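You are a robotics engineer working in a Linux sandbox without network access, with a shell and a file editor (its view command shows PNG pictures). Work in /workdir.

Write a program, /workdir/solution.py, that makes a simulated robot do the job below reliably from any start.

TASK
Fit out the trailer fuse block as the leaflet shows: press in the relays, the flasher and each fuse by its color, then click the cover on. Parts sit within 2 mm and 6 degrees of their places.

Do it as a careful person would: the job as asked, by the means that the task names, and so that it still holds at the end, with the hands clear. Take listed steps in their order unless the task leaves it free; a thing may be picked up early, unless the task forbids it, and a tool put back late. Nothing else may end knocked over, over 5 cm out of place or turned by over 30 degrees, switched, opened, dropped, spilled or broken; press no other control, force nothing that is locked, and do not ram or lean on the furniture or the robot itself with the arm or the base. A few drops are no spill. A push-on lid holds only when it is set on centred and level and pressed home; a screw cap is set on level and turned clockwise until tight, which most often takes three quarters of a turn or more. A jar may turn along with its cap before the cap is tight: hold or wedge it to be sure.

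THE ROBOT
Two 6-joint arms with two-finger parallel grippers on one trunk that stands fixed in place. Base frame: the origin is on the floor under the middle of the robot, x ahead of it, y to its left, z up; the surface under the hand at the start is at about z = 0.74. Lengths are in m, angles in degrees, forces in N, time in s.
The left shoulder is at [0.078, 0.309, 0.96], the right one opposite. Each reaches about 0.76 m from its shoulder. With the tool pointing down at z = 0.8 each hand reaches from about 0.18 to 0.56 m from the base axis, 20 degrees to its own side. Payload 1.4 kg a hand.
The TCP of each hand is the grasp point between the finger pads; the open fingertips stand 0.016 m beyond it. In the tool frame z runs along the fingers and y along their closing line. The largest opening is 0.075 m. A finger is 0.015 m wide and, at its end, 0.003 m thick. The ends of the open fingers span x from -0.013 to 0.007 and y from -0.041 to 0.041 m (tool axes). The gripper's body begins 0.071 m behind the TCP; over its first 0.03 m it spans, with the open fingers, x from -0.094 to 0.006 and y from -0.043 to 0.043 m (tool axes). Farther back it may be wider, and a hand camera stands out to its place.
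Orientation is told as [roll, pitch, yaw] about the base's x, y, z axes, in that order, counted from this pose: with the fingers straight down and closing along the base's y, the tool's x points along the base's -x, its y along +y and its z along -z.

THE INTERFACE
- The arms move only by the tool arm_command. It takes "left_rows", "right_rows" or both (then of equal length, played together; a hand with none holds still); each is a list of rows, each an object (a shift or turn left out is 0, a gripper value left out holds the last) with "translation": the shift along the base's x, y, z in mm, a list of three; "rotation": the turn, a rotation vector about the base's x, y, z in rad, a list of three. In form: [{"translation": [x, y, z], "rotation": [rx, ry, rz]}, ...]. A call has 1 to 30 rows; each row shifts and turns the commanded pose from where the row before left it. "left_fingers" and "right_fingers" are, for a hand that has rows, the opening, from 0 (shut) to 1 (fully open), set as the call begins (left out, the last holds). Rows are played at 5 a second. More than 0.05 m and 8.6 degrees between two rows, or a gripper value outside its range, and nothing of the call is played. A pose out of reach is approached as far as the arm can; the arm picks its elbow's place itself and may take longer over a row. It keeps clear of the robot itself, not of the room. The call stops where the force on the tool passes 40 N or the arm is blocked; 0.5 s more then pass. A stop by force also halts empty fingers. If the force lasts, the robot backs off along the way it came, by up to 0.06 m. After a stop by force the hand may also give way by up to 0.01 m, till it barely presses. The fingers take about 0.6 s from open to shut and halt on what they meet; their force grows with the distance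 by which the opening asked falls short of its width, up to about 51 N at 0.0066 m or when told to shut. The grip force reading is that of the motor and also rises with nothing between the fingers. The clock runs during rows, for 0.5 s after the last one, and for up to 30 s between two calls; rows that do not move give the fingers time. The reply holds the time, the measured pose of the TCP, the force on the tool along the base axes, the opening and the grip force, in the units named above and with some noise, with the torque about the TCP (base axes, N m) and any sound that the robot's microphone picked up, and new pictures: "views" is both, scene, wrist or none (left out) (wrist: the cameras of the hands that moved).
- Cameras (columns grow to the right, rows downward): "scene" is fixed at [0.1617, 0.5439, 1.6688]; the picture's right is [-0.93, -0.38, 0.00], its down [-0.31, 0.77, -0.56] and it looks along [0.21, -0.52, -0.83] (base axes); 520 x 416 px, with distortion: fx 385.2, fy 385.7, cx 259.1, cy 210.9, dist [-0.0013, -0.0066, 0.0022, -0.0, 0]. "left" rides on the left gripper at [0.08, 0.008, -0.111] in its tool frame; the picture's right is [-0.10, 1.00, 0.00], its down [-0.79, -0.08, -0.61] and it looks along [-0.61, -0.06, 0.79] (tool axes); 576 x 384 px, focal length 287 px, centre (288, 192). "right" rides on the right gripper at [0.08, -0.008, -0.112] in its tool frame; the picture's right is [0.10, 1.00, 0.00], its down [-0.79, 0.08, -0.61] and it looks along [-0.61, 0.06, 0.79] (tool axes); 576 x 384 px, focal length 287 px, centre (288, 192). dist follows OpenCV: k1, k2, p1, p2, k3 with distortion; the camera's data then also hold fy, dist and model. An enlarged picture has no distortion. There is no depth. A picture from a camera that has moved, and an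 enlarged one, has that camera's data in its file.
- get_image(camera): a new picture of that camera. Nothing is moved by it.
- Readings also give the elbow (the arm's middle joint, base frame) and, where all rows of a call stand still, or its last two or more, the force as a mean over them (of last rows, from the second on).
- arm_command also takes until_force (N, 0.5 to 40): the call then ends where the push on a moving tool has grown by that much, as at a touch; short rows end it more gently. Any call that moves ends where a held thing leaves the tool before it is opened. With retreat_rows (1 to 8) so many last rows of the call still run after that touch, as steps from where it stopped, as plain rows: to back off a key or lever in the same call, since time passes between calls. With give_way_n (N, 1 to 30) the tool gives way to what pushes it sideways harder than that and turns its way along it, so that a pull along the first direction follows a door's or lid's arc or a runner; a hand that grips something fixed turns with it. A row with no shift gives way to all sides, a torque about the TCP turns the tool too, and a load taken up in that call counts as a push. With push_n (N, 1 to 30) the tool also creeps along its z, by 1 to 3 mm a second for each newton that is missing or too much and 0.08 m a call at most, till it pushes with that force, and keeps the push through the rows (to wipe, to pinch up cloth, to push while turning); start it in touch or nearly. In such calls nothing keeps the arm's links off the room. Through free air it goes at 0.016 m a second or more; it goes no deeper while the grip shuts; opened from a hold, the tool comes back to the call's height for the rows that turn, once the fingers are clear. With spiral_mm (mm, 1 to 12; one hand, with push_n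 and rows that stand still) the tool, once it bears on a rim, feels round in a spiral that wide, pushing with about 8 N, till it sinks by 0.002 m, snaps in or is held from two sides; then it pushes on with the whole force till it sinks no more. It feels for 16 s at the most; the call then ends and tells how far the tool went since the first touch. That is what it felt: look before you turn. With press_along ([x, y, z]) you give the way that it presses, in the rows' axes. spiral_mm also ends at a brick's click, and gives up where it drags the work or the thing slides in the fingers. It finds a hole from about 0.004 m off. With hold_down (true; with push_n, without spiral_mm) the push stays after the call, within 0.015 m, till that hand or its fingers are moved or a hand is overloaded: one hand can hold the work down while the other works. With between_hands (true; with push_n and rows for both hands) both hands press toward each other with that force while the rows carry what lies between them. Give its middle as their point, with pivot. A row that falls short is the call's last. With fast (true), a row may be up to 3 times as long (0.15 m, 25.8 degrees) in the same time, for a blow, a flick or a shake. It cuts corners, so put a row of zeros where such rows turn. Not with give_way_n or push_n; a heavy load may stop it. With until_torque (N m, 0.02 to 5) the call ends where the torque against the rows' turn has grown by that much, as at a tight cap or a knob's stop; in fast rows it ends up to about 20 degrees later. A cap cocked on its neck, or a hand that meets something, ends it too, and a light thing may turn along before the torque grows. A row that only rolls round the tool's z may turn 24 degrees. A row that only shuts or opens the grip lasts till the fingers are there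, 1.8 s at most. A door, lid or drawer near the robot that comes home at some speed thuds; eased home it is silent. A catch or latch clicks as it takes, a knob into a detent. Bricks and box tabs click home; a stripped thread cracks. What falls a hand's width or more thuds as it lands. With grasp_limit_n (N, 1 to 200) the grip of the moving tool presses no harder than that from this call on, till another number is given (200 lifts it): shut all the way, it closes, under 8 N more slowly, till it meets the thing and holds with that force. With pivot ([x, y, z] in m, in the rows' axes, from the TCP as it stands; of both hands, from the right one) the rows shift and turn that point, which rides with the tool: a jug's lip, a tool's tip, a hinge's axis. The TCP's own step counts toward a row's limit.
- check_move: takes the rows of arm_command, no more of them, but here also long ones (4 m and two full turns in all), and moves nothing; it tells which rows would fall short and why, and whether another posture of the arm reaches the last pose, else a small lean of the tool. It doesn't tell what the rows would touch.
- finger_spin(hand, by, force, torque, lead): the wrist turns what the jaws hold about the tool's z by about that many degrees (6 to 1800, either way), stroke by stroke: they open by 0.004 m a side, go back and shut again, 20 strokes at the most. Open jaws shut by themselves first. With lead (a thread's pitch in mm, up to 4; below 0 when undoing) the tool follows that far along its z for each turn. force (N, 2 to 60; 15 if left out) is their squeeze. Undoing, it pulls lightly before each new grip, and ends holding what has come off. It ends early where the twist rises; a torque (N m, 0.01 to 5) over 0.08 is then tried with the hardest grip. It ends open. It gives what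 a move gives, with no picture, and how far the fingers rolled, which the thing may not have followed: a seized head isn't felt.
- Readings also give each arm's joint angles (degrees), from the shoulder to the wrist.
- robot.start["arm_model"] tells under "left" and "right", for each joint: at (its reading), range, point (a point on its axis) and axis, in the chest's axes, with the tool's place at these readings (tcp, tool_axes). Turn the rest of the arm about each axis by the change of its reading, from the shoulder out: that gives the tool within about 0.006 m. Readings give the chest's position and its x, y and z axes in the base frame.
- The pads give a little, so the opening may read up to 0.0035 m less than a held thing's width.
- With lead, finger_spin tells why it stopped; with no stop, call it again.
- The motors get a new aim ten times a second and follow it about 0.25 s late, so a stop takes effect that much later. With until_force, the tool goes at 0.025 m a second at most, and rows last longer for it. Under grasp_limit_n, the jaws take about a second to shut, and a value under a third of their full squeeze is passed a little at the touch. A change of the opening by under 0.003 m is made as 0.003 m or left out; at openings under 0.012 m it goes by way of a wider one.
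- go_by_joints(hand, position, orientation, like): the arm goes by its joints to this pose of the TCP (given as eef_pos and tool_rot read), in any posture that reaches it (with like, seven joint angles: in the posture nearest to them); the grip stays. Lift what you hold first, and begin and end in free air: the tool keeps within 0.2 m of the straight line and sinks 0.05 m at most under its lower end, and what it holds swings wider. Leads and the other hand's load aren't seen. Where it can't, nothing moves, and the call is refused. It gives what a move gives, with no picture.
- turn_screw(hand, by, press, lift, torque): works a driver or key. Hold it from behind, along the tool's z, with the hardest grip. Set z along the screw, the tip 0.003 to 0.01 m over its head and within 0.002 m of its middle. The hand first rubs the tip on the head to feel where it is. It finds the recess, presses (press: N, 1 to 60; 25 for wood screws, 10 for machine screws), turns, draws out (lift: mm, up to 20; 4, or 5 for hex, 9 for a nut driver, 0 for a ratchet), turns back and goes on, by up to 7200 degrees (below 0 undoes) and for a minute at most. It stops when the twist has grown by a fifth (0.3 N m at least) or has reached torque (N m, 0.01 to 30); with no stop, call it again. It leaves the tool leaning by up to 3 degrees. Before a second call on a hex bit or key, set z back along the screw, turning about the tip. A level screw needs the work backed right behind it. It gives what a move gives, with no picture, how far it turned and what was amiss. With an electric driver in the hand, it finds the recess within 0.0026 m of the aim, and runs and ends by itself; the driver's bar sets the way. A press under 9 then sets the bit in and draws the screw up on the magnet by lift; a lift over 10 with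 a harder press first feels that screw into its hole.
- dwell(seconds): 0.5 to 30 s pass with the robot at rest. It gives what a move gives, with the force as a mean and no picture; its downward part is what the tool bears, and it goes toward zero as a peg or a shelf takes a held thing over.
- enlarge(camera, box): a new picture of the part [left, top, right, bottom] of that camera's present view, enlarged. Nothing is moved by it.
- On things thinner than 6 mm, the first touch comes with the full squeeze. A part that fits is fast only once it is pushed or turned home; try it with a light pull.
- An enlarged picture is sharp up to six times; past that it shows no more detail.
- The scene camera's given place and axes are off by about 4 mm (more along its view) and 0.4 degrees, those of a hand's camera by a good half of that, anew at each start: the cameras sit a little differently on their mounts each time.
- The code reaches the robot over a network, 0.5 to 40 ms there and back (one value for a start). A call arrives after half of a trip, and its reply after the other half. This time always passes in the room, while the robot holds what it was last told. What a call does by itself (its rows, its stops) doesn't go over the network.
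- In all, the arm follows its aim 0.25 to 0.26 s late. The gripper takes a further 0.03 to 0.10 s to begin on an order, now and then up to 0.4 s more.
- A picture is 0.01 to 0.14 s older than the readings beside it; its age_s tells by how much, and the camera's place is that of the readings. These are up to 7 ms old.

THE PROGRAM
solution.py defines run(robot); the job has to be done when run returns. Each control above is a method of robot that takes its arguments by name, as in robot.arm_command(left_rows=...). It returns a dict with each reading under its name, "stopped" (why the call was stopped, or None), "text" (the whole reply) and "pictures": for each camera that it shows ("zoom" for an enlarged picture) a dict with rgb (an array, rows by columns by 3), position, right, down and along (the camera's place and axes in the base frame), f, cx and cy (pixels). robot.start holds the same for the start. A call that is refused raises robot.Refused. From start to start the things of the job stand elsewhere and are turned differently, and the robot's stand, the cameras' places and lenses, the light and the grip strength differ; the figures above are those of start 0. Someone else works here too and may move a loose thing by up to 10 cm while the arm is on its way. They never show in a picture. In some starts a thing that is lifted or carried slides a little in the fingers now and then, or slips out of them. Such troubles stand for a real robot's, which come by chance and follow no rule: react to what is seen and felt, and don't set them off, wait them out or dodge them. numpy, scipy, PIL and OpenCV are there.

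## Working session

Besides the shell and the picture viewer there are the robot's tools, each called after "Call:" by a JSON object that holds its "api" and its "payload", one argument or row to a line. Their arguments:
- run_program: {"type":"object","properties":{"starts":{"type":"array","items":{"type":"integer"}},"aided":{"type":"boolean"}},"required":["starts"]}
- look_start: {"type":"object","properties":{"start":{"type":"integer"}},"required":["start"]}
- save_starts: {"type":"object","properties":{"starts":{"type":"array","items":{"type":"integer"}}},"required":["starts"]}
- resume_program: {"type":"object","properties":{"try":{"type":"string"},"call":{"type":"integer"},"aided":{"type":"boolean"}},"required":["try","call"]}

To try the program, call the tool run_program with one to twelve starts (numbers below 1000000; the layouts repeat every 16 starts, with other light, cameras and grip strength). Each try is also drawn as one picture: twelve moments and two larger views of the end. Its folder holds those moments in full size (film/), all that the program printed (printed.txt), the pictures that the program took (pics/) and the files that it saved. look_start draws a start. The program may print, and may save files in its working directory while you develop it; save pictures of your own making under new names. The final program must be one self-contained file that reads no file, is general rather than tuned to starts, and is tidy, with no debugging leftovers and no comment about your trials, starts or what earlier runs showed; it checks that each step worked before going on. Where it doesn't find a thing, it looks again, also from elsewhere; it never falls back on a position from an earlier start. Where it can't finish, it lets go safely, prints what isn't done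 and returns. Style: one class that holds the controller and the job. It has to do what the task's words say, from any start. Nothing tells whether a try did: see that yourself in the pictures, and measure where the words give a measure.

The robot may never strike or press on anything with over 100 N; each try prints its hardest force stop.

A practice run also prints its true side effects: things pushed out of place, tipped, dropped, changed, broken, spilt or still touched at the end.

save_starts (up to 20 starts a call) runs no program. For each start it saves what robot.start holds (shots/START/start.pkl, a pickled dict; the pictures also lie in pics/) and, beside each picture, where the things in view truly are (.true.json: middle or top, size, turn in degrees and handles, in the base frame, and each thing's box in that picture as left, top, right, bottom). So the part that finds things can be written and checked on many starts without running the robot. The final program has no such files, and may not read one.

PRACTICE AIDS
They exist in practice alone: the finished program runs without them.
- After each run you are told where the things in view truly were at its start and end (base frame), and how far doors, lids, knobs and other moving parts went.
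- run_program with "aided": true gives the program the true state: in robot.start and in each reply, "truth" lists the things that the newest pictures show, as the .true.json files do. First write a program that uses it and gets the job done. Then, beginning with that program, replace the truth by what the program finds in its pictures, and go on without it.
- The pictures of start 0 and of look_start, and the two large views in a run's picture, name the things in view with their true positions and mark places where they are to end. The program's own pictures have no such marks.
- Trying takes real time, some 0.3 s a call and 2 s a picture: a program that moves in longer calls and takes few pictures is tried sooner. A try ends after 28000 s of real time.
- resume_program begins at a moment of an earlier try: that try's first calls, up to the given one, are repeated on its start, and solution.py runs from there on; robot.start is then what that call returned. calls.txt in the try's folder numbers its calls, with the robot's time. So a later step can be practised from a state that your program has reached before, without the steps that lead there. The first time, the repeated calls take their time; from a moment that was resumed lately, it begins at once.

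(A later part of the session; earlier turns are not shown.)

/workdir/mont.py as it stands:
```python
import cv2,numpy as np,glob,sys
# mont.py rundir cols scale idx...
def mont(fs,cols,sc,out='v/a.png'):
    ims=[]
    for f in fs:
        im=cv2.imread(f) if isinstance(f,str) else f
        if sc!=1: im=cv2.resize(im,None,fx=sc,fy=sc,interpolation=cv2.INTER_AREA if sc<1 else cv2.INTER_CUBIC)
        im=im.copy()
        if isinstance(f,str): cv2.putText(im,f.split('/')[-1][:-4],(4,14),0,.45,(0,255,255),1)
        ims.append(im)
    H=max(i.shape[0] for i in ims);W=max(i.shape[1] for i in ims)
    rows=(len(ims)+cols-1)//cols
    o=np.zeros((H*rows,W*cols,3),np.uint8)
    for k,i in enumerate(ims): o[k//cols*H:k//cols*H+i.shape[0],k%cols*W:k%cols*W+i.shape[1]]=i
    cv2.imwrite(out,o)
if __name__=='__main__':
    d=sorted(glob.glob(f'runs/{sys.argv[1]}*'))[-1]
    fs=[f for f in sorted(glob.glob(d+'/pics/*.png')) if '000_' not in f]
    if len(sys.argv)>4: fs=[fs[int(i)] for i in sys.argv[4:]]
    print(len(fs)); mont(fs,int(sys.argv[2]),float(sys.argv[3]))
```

View /workdir/v/a.png

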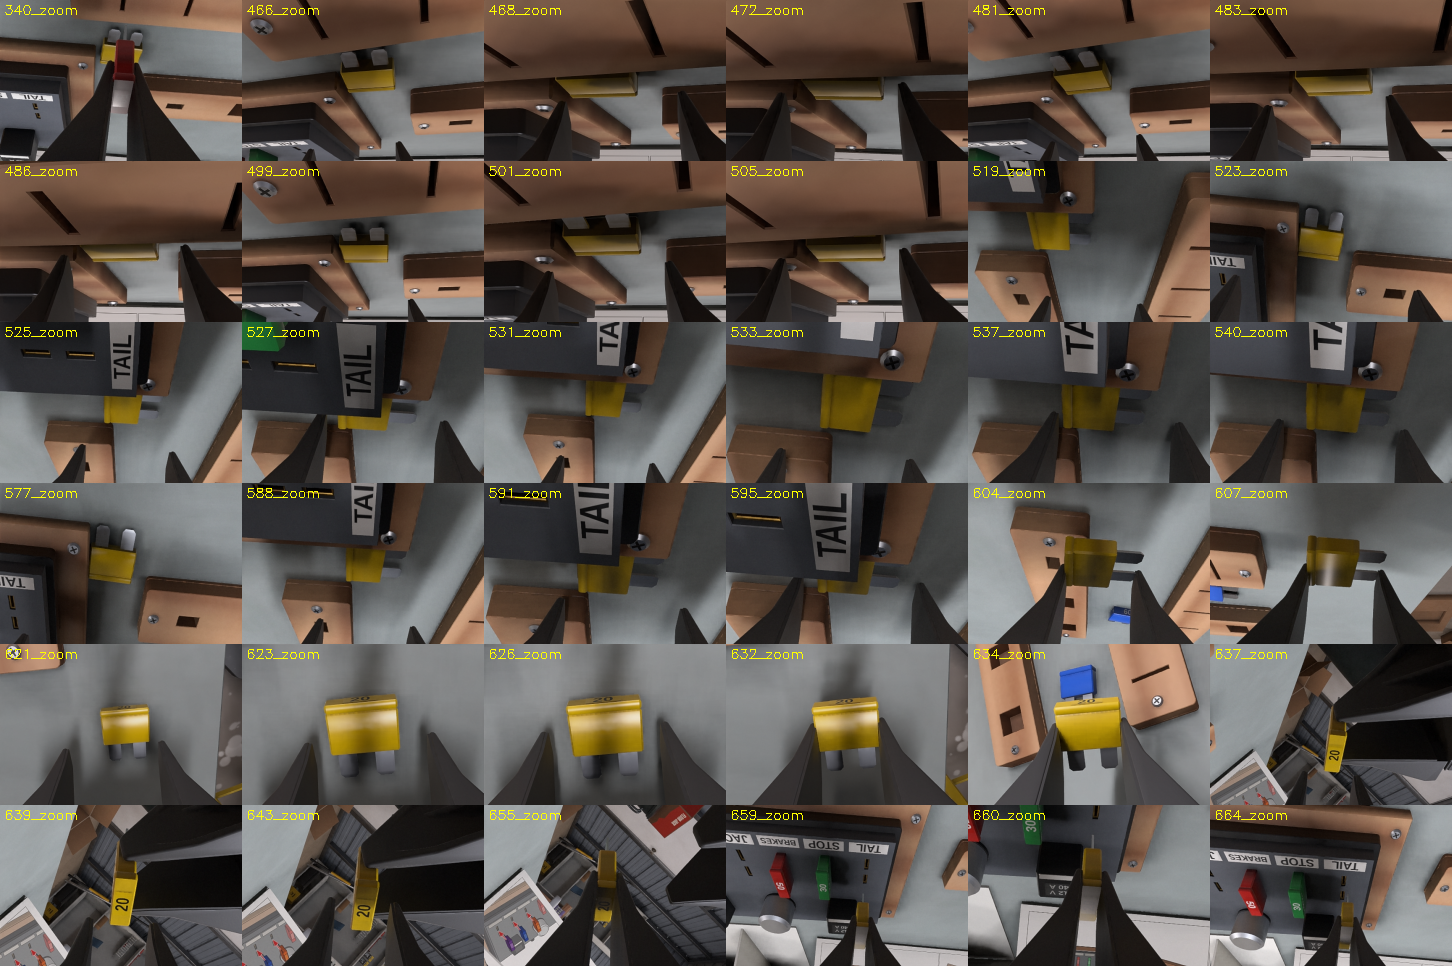

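```bash
cd /workdir && rm -rf runs/064*/pics
```

```text
(no output)
```

Call:
{"api": "run_program", "payload": {
  "starts": [219,221,222,223]
}}

```text
start 219: the program ran to its end; ended at 1142 s after 1044 calls; force stops 1, the hardest at 40 N; side effects: none; picture: runs/065_start219/film.png
truly, at the start (base frame, m): maxi fuse middle [0.395, -0.09, 0.744], turned -147.0 degrees; maxi fuse middle [0.3, 0.21, 0.744], turned 70.0 degrees; maxi fuse middle [0.286, -0.143, 0.744], turned 128.0 degrees; maxi fuse middle [0.29, 0.039, 0.744], turned -27.0 degrees; maxi fuse middle [0.298, 0.125, 0.744], turned 163.0 degrees; maxi fuse middle [0.29, -0.048, 0.744], turned -108.0 degrees; cube relay middle [0.409, 0.053, 0.754], turned 6.0 degrees; cube relay middle [0.485, 0.085, 0.765], turned -90.0 degrees; flasher can middle [0.558, 0.185, 0.755], turned -148.0 degrees; fuse cover middle [0.459, -0.48, 0.776], turned 129.0 degrees
truly, at the end (base frame, m): maxi fuse middle [0.477, -0.095, 0.781], turned 90.0 degrees; maxi fuse middle [0.476, -0.129, 0.781], turned 90.0 degrees; maxi fuse middle [0.477, -0.163, 0.781], turned 90.0 degrees; maxi fuse middle [0.477, -0.197, 0.781], turned 90.0 degrees; maxi fuse middle [0.477, -0.231, 0.781], turned 90.0 degrees; maxi fuse middle [0.477, -0.265, 0.781], turned 90.0 degrees; cube relay middle [0.525, -0.115, 0.784], turned -90.0 degrees; cube relay middle [0.525, -0.245, 0.784], turned -91.0 degrees; flasher can middle [0.525, -0.18, 0.786], turned 91.0 degrees; fuse cover middle [0.5, -0.18, 0.8], turned 90.0 degrees
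blue fuse: it isn't where it was seen
blue fuse: the way to the block is barred
blue fuse: it slipped out of the fingers
blue fuse: the right hand couldn't take it
orange fuse: the way to the block is barred
orange fuse: it slipped out of the fingers
orange fuse: the right hand couldn't take it
All parts are pressed in and the cover is on.

start 221: the program ran to its end; ended at 923 s after 917 calls; force stops 0; side effects: none; picture: runs/065_start221/film.png
truly, at the start (base frame, m): maxi fuse middle [0.328, -0.05, 0.744], turned 21.0 degrees; maxi fuse middle [0.487, 0.287, 0.744], turned 1.0 degrees; maxi fuse middle [0.54, 0.037, 0.744], turned 55.0 degrees; maxi fuse middle [0.3, 0.082, 0.744], turned 66.0 degrees; maxi fuse middle [0.309, 0.236, 0.744], turned -81.0 degrees; maxi fuse middle [0.365, 0.053, 0.763], turned -90.0 degrees; cube relay middle [0.422, 0.147, 0.754], turned 1.0 degrees; cube relay middle [0.574, 0.15, 0.754], turned -129.0 degrees; flasher can middle [0.347, -0.146, 0.755], turned 143.0 degrees; fuse cover middle [0.434, -0.417, 0.776], turned 171.0 degrees; fuse leaflet middle [0.727, 0.097, 0.873], turned -88.0 degrees
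truly, at the end (base frame, m): maxi fuse middle [0.477, -0.045, 0.781], turned 90.0 degrees; maxi fuse middle [0.477, -0.079, 0.781], turned 90.0 degrees; maxi fuse middle [0.477, -0.113, 0.781], turned 90.0 degrees; maxi fuse middle [0.477, -0.147, 0.781], turned 90.0 degrees; maxi fuse middle [0.477, -0.181, 0.781], turned 90.0 degrees; maxi fuse middle [0.477, -0.215, 0.781], turned -90.0 degrees; cube relay middle [0.525, -0.195, 0.784], turned -90.0 degrees; cube relay middle [0.525, -0.065, 0.784], turned -90.0 degrees; flasher can middle [0.525, -0.13, 0.786], turned 89.0 degrees; fuse cover middle [0.5, -0.13, 0.8], turned -90.0 degrees
right relay: the left hand didn't get to the meeting
right relay: it slipped out of the fingers
flasher: it stands proud of its seat
All parts are pressed in and the cover is on.

start 222: the program ran to its end; ended at 815 s after 806 calls; force stops 0; side effects: none; picture: runs/065_start222/film.png
truly, at the start (base frame, m): maxi fuse middle [0.265, -0.009, 0.763], turned -90.0 degrees; maxi fuse middle [0.206, 0.176, 0.744], turned -109.0 degrees; maxi fuse middle [0.226, -0.164, 0.744], turned 97.0 degrees; maxi fuse middle [0.424, 0.169, 0.744], turned 18.0 degrees; maxi fuse middle [0.331, 0.065, 0.744], turned -126.0 degrees; maxi fuse middle [0.265, -0.047, 0.763], turned -90.0 degrees; cube relay middle [0.362, 0.212, 0.754], turned -179.0 degrees; cube relay middle [0.493, 0.043, 0.754], turned -48.0 degrees; flasher can middle [0.275, -0.318, 0.755], turned 141.0 degrees; fuse cover middle [0.31, -0.485, 0.776], turned 77.0 degrees; motor leaflet middle [0.616, -0.45, 0.873], turned 90.0 degrees; fuse leaflet middle [0.647, 0.0, 0.873], turned -92.0 degrees
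truly, at the end (base frame, m): maxi fuse middle [0.377, -0.145, 0.781], turned -90.0 degrees; maxi fuse middle [0.377, -0.179, 0.781], turned 90.0 degrees; maxi fuse middle [0.377, -0.213, 0.781], turned 90.0 degrees; maxi fuse middle [0.377, -0.247, 0.781], turned 90.0 degrees; maxi fuse middle [0.377, -0.281, 0.781], turned 90.0 degrees; maxi fuse middle [0.377, -0.315, 0.781], turned 90.0 degrees; cube relay middle [0.425, -0.165, 0.784], turned -90.0 degrees; cube relay middle [0.425, -0.295, 0.784], turned -90.0 degrees; flasher can middle [0.425, -0.23, 0.786], turned 89.0 degrees; fuse cover middle [0.4, -0.23, 0.8], turned 90.0 degrees; motor leaflet middle [0.616, -0.45, 0.873], turned 90.0 degrees
All parts are pressed in and the cover is on.

start 223: the program ran to its end; ended at 1002 s after 955 calls; force stops 0; side effects: none; picture: runs/065_start223/film.png
truly, at the start (base frame, m): maxi fuse middle [0.387, -0.044, 0.744], turned 60.0 degrees; maxi fuse middle [0.412, 0.079, 0.744], turned -82.0 degrees; maxi fuse middle [0.406, -0.218, 0.744], turned -45.0 degrees; maxi fuse middle [0.516, -0.024, 0.744], turned 94.0 degrees; maxi fuse middle [0.506, 0.133, 0.744], turned 178.0 degrees; maxi fuse middle [0.512, -0.133, 0.744], turned 62.0 degrees; cube relay middle [0.555, 0.157, 0.754], turned 95.0 degrees; cube relay middle [0.585, 0.035, 0.765], turned -90.0 degrees; flasher can middle [0.475, -0.208, 0.755], turned -124.0 degrees; fuse cover middle [0.544, -0.516, 0.776], turned 154.0 degrees
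truly, at the end (base frame, m): maxi fuse middle [0.577, -0.145, 0.781], turned 90.0 degrees; maxi fuse middle [0.577, -0.179, 0.781], turned 90.0 degrees; maxi fuse middle [0.577, -0.213, 0.781], turned 90.0 degrees; maxi fuse middle [0.577, -0.247, 0.781], turned 90.0 degrees; maxi fuse middle [0.577, -0.281, 0.781], turned 90.0 degrees; maxi fuse middle [0.577, -0.315, 0.781], turned 90.0 degrees; cube relay middle [0.625, -0.165, 0.784], turned -89.0 degrees; cube relay middle [0.625, -0.295, 0.784], turned -91.0 degrees; flasher can middle [0.625, -0.23, 0.786], turned 89.0 degrees; fuse cover middle [0.6, -0.23, 0.8], turned 90.0 degrees
purple fuse: the grasp missed
orange fuse: it isn't where it was seen
orange fuse: the grasp missed
orange fuse: the grasp missed
All parts are pressed in and the cover is on.
```

```bash
cd /workdir; cat runs/065_start219/printed.txt | head -20; grep -v "arm_command$\|enlarge$\|get_image$" runs/065_start219/calls.txt | head -30
```

```text
blue fuse: it isn't where it was seen
blue fuse: the way to the block is barred
blue fuse: it slipped out of the fingers
blue fuse: the right hand couldn't take it
orange fuse: the way to the block is barred
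orange fuse: it slipped out of the fingers
orange fuse: the right hand couldn't take it
All parts are pressed in and the cover is on.
1 0.7 s go_by_joints
3 3.8 s go_by_joints
235 292.2 s go_by_joints
244 302.3 s go_by_joints
378 435.0 s go_by_joints
387 444.7 s go_by_joints
734 802.8 s go_by_joints
745 826.5 s go_by_joints
900 990.1 s go_by_joints
913 1018.0 s go_by_joints
```

```bash
cd /workdir && sed -n '226,246p;370,380p' runs/065_start219/calls.txt | tr '\n' ';'; python3 - <<'E'
from mont import mont
import glob
z=sorted(glob.glob(f'runs/065_start219/pics/*.png'),key=lambda f:int(f.split('/')[-1].split('_')[0]))
n=lambda f:int(f.split('/')[-1].split('_')[0])
fs=[f for f in z if 235<=n(f)<=275][:6]+[f for f in z if 380<=n(f)<=420][:6]
mont(fs,6,.42)
E
```

```text
226 285.8 s arm_command;227 286.5 s arm_command;228 287.4 s arm_command;229 288.3 s arm_command;230 288.3 s enlarge;231 288.4 s enlarge;232 289.5 s arm_command;233 290.4 s arm_command;234 291.5 s arm_command;235 292.2 s go_by_joints;236 293.5 s arm_command;237 294.6 s arm_command;238 295.5 s arm_command;239 296.3 s arm_command;240 297.6 s arm_command;241 298.9 s arm_command;242 298.9 s enlarge;243 299.0 s enlarge;244 302.3 s go_by_joints;245 306.4 s arm_command;246 306.4 s enlarge;370 426.7 s enlarge;371 427.7 s arm_command;372 428.6 s arm_command;373 429.5 s arm_command;374 430.4 s arm_command;375 431.3 s arm_command;376 432.4 s arm_command;377 434.2 s arm_command;378 435.0 s go_by_joints;379 436.3 s arm_command;380 437.4 s arm_command;
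```

View /workdir/v/a.png

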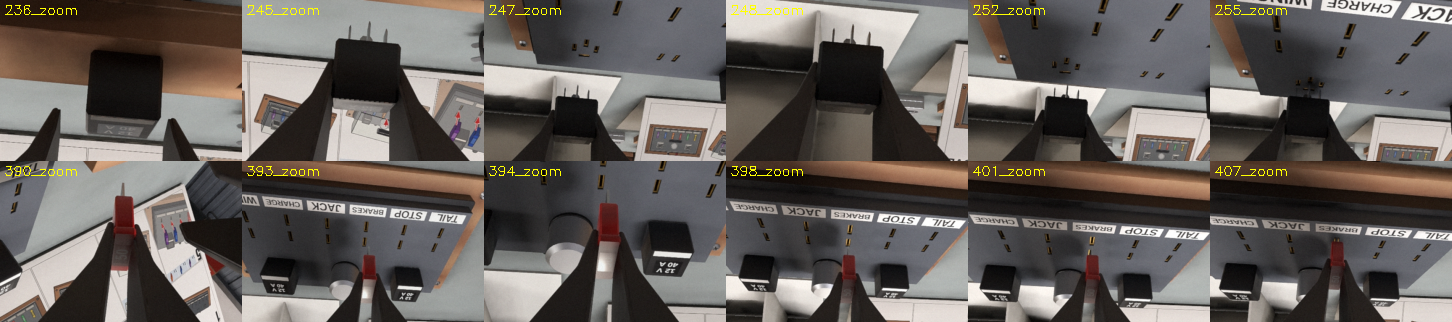

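```bash
cd /workdir && rm -rf runs/065*/pics
```

```text
(no output)
```

Call:
{"api": "run_program", "payload": {
  "starts": [224,225,226,236]
}}

```text
start 224: the program ran to its end; ended at 894 s after 894 calls; force stops 0; side effects: none; picture: runs/066_start224/film.png
truly, at the start (base frame, m): maxi fuse middle [0.415, -0.009, 0.763], turned -90.0 degrees; maxi fuse middle [0.48, 0.136, 0.744], turned -150.0 degrees; maxi fuse middle [0.337, -0.203, 0.744], turned 54.0 degrees; maxi fuse middle [0.366, -0.085, 0.744], turned -177.0 degrees; maxi fuse middle [0.356, 0.002, 0.744], turned -105.0 degrees; maxi fuse middle [0.415, -0.047, 0.763], turned -90.0 degrees; cube relay middle [0.573, 0.213, 0.754], turned -8.0 degrees; cube relay middle [0.535, 0.035, 0.765], turned -90.0 degrees; flasher can middle [0.621, -0.041, 0.755], turned -15.0 degrees; fuse cover middle [0.516, -0.555, 0.776], turned 70.0 degrees
truly, at the end (base frame, m): maxi fuse middle [0.527, -0.145, 0.781], turned -90.0 degrees; maxi fuse middle [0.527, -0.179, 0.781], turned 90.0 degrees; maxi fuse middle [0.527, -0.213, 0.781], turned 90.0 degrees; maxi fuse middle [0.528, -0.247, 0.781], turned 90.0 degrees; maxi fuse middle [0.527, -0.281, 0.781], turned 90.0 degrees; maxi fuse middle [0.527, -0.315, 0.781], turned -90.0 degrees; cube relay middle [0.575, -0.165, 0.784], turned -90.0 degrees; cube relay middle [0.575, -0.295, 0.784], turned -90.0 degrees; flasher can middle [0.575, -0.23, 0.786], turned 88.0 degrees; fuse cover middle [0.55, -0.23, 0.8], turned 90.0 degrees
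left relay: the right hand didn't get to the meeting
left relay: the right hand couldn't take it
red fuse: the way to the block is barred
red fuse: it slipped out of the fingers
blue fuse: the right hand couldn't take it
blue fuse: the right hand couldn't take it
All parts are pressed in and the cover is on.

start 225: the program ran to its end; ended at 772 s after 735 calls; force stops 0; side effects: none; picture: runs/066_start225/film.png
truly, at the start (base frame, m): maxi fuse middle [0.302, 0.05, 0.744], turned -1.0 degrees; maxi fuse middle [0.301, 0.257, 0.744], turned 139.0 degrees; maxi fuse middle [0.365, 0.015, 0.763], turned -90.0 degrees; maxi fuse middle [0.285, 0.099, 0.744], turned -92.0 degrees; maxi fuse middle [0.316, 0.175, 0.744], turned -117.0 degrees; maxi fuse middle [0.311, -0.094, 0.744], turned -51.0 degrees; cube relay middle [0.529, 0.234, 0.754], turned 81.0 degrees; cube relay middle [0.415, 0.151, 0.754], turned 93.0 degrees; flasher can middle [0.389, -0.244, 0.755], turned -121.0 degrees; fuse cover middle [0.438, -0.386, 0.776], turned 10.0 degrees; fuse leaflet middle [0.703, 0.113, 0.873], turned -99.0 degrees
truly, at the end (base frame, m): maxi fuse middle [0.477, -0.045, 0.781], turned 90.0 degrees; maxi fuse middle [0.477, -0.079, 0.781], turned 90.0 degrees; maxi fuse middle [0.477, -0.113, 0.781], turned -90.0 degrees; maxi fuse middle [0.476, -0.147, 0.781], turned 90.0 degrees; maxi fuse middle [0.477, -0.181, 0.781], turned 90.0 degrees; maxi fuse middle [0.477, -0.215, 0.781], turned 90.0 degrees; cube relay middle [0.525, -0.065, 0.784], turned -90.0 degrees; cube relay middle [0.525, -0.195, 0.784], turned -89.0 degrees; flasher can middle [0.525, -0.13, 0.786], turned -92.0 degrees; fuse cover middle [0.5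, -0.13, 0.8], turned 90.0 degrees
All parts are pressed in and the cover is on.

start 226: the program ran to its end; ended at 850 s after 815 calls; force stops 0; side effects: none; picture: runs/066_start226/film.png
truly, at the start (base frame, m): maxi fuse middle [0.355, 0.156, 0.744], turned -69.0 degrees; maxi fuse middle [0.543, 0.328, 0.744], turned 21.0 degrees; maxi fuse middle [0.462, -0.057, 0.744], turned -60.0 degrees; maxi fuse middle [0.469, 0.188, 0.744], turned 67.0 degrees; maxi fuse middle [0.435, 0.325, 0.744], turned -9.0 degrees; maxi fuse middle [0.44, 0.015, 0.744], turned 151.0 degrees; cube relay middle [0.486, 0.245, 0.754], turned 149.0 degrees; cube relay middle [0.535, 0.185, 0.765], turned -90.0 degrees; flasher can middle [0.353, 0.084, 0.755], turned -111.0 degrees; fuse cover middle [0.478, -0.345, 0.776], turned -45.0 degrees
truly, at the end (base frame, m): maxi fuse middle [0.527, 0.005, 0.781], turned 90.0 degrees; maxi fuse middle [0.527, -0.029, 0.781], turned 90.0 degrees; maxi fuse middle [0.527, -0.063, 0.781], turned 90.0 degrees; maxi fuse middle [0.527, -0.097, 0.781], turned 90.0 degrees; maxi fuse middle [0.527, -0.131, 0.781], turned 90.0 degrees; maxi fuse middle [0.527, -0.165, 0.781], turned 90.0 degrees; cube relay middle [0.576, -0.015, 0.784], turned -90.0 degrees; cube relay middle [0.575, -0.145, 0.784], turned -90.0 degrees; flasher can middle [0.575, -0.08, 0.786], turned 92.0 degrees; fuse cover middle [0.55, -0.08, 0.8], turned -90.0 degrees
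All parts are pressed in and the cover is on.

start 236: the program ran to its end; ended at 931 s after 850 calls; force stops 0; side effects: none; picture: runs/066_start236/film.png
truly, at the start (base frame, m): maxi fuse middle [0.265, 0.091, 0.763], turned -90.0 degrees; maxi fuse middle [0.199, 0.248, 0.744], turned 85.0 degrees; maxi fuse middle [0.213, -0.059, 0.744], turned -142.0 degrees; maxi fuse middle [0.191, 0.175, 0.744], turned 125.0 degrees; maxi fuse middle [0.268, 0.32, 0.744], turned 34.0 degrees; maxi fuse middle [0.196, 0.059, 0.744], turned -35.0 degrees; cube relay middle [0.326, 0.291, 0.754], turned -120.0 degrees; cube relay middle [0.345, 0.187, 0.758], turned 138.0 degrees; flasher can middle [0.309, -0.008, 0.755], turned 86.0 degrees; fuse cover middle [0.437, -0.429, 0.776], turned -96.0 degrees; fuse leaflet middle [0.659, 0.11, 0.873], turned -93.0 degrees
truly, at the end (base frame, m): maxi fuse middle [0.377, -0.045, 0.781], turned -90.0 degrees; maxi fuse middle [0.377, -0.079, 0.781], turned 90.0 degrees; maxi fuse middle [0.377, -0.113, 0.781], turned 90.0 degrees; maxi fuse middle [0.377, -0.147, 0.781], turned 90.0 degrees; maxi fuse middle [0.377, -0.181, 0.781], turned 90.0 degrees; maxi fuse middle [0.377, -0.215, 0.781], turned 90.0 degrees; cube relay middle [0.425, -0.195, 0.784], turned -90.0 degrees; cube relay middle [0.425, -0.065, 0.784], turned -90.0 degrees; flasher can middle [0.425, -0.13, 0.786], turned 88.0 degrees; fuse cover middle [0.4, -0.13, 0.8], turned -90.0 degrees; motor leaflet middle [0.616, -0.35, 0.873], turned 90.0 degrees; fuse leaflet middle [0.659, 0.11, 0.873], turned -93.0 degrees
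right relay: the right hand couldn't take it
orange fuse: no grasp reaches it
All parts are pressed in and the cover is on.
```

```bash
cd /workdir && cmp solution.py final_063.py && cmp solution.py runs/066_start236/solution.py && echo same; grep -c "trace\|truth\|pickle\|open(" solution.py; grep -h "slipped" runs/06[3-6]_*/printed.txt | wc -l; grep -l "slipped" runs/06[3-6]_*/printed.txt | wc -l; rm -rf runs/066*/pics
```

```text
same
0
5
4
```

View /workdir/runs/066_start236/film.png

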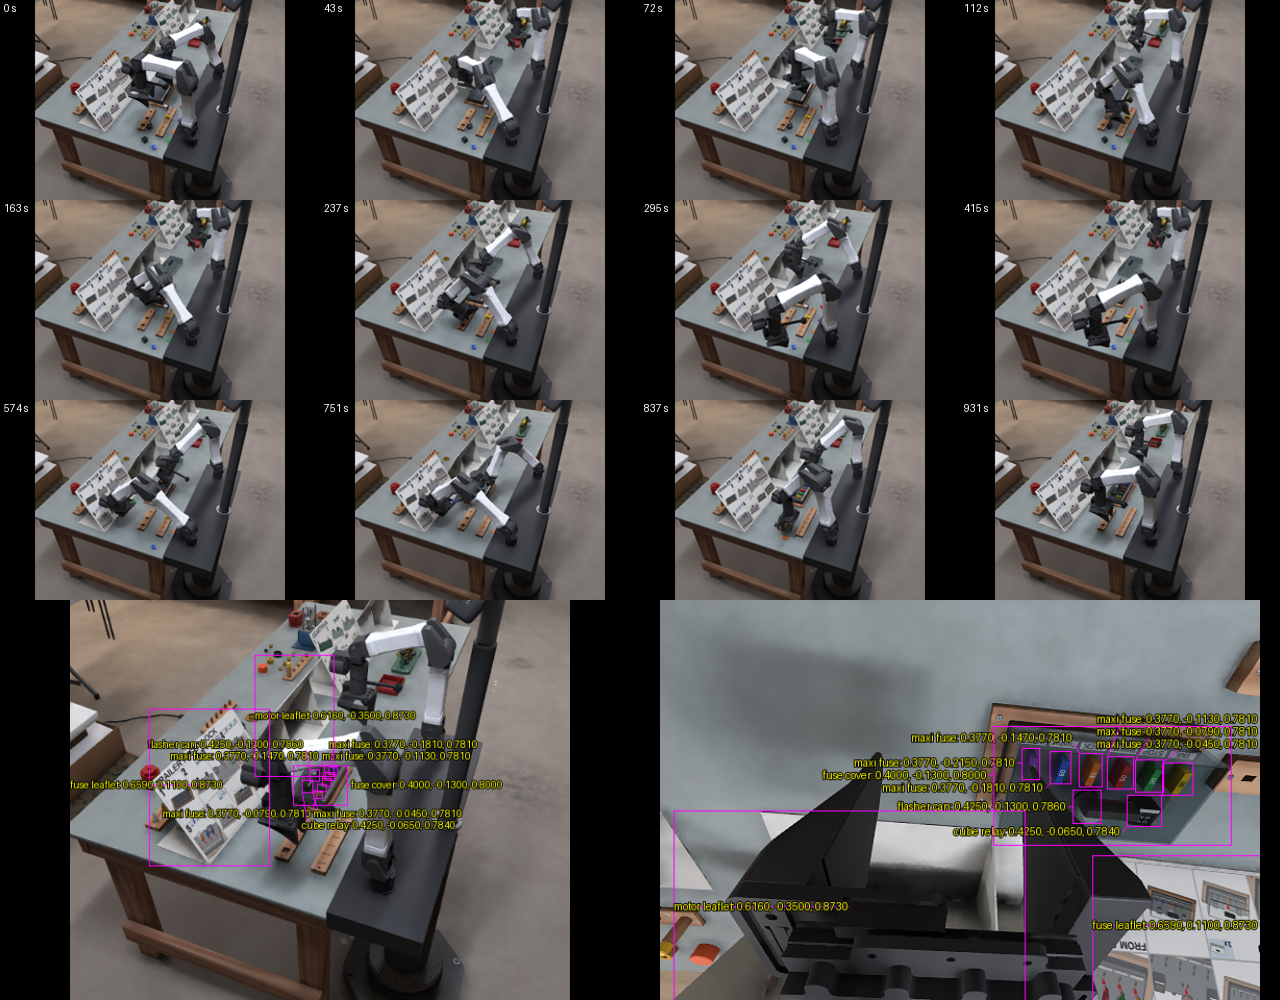

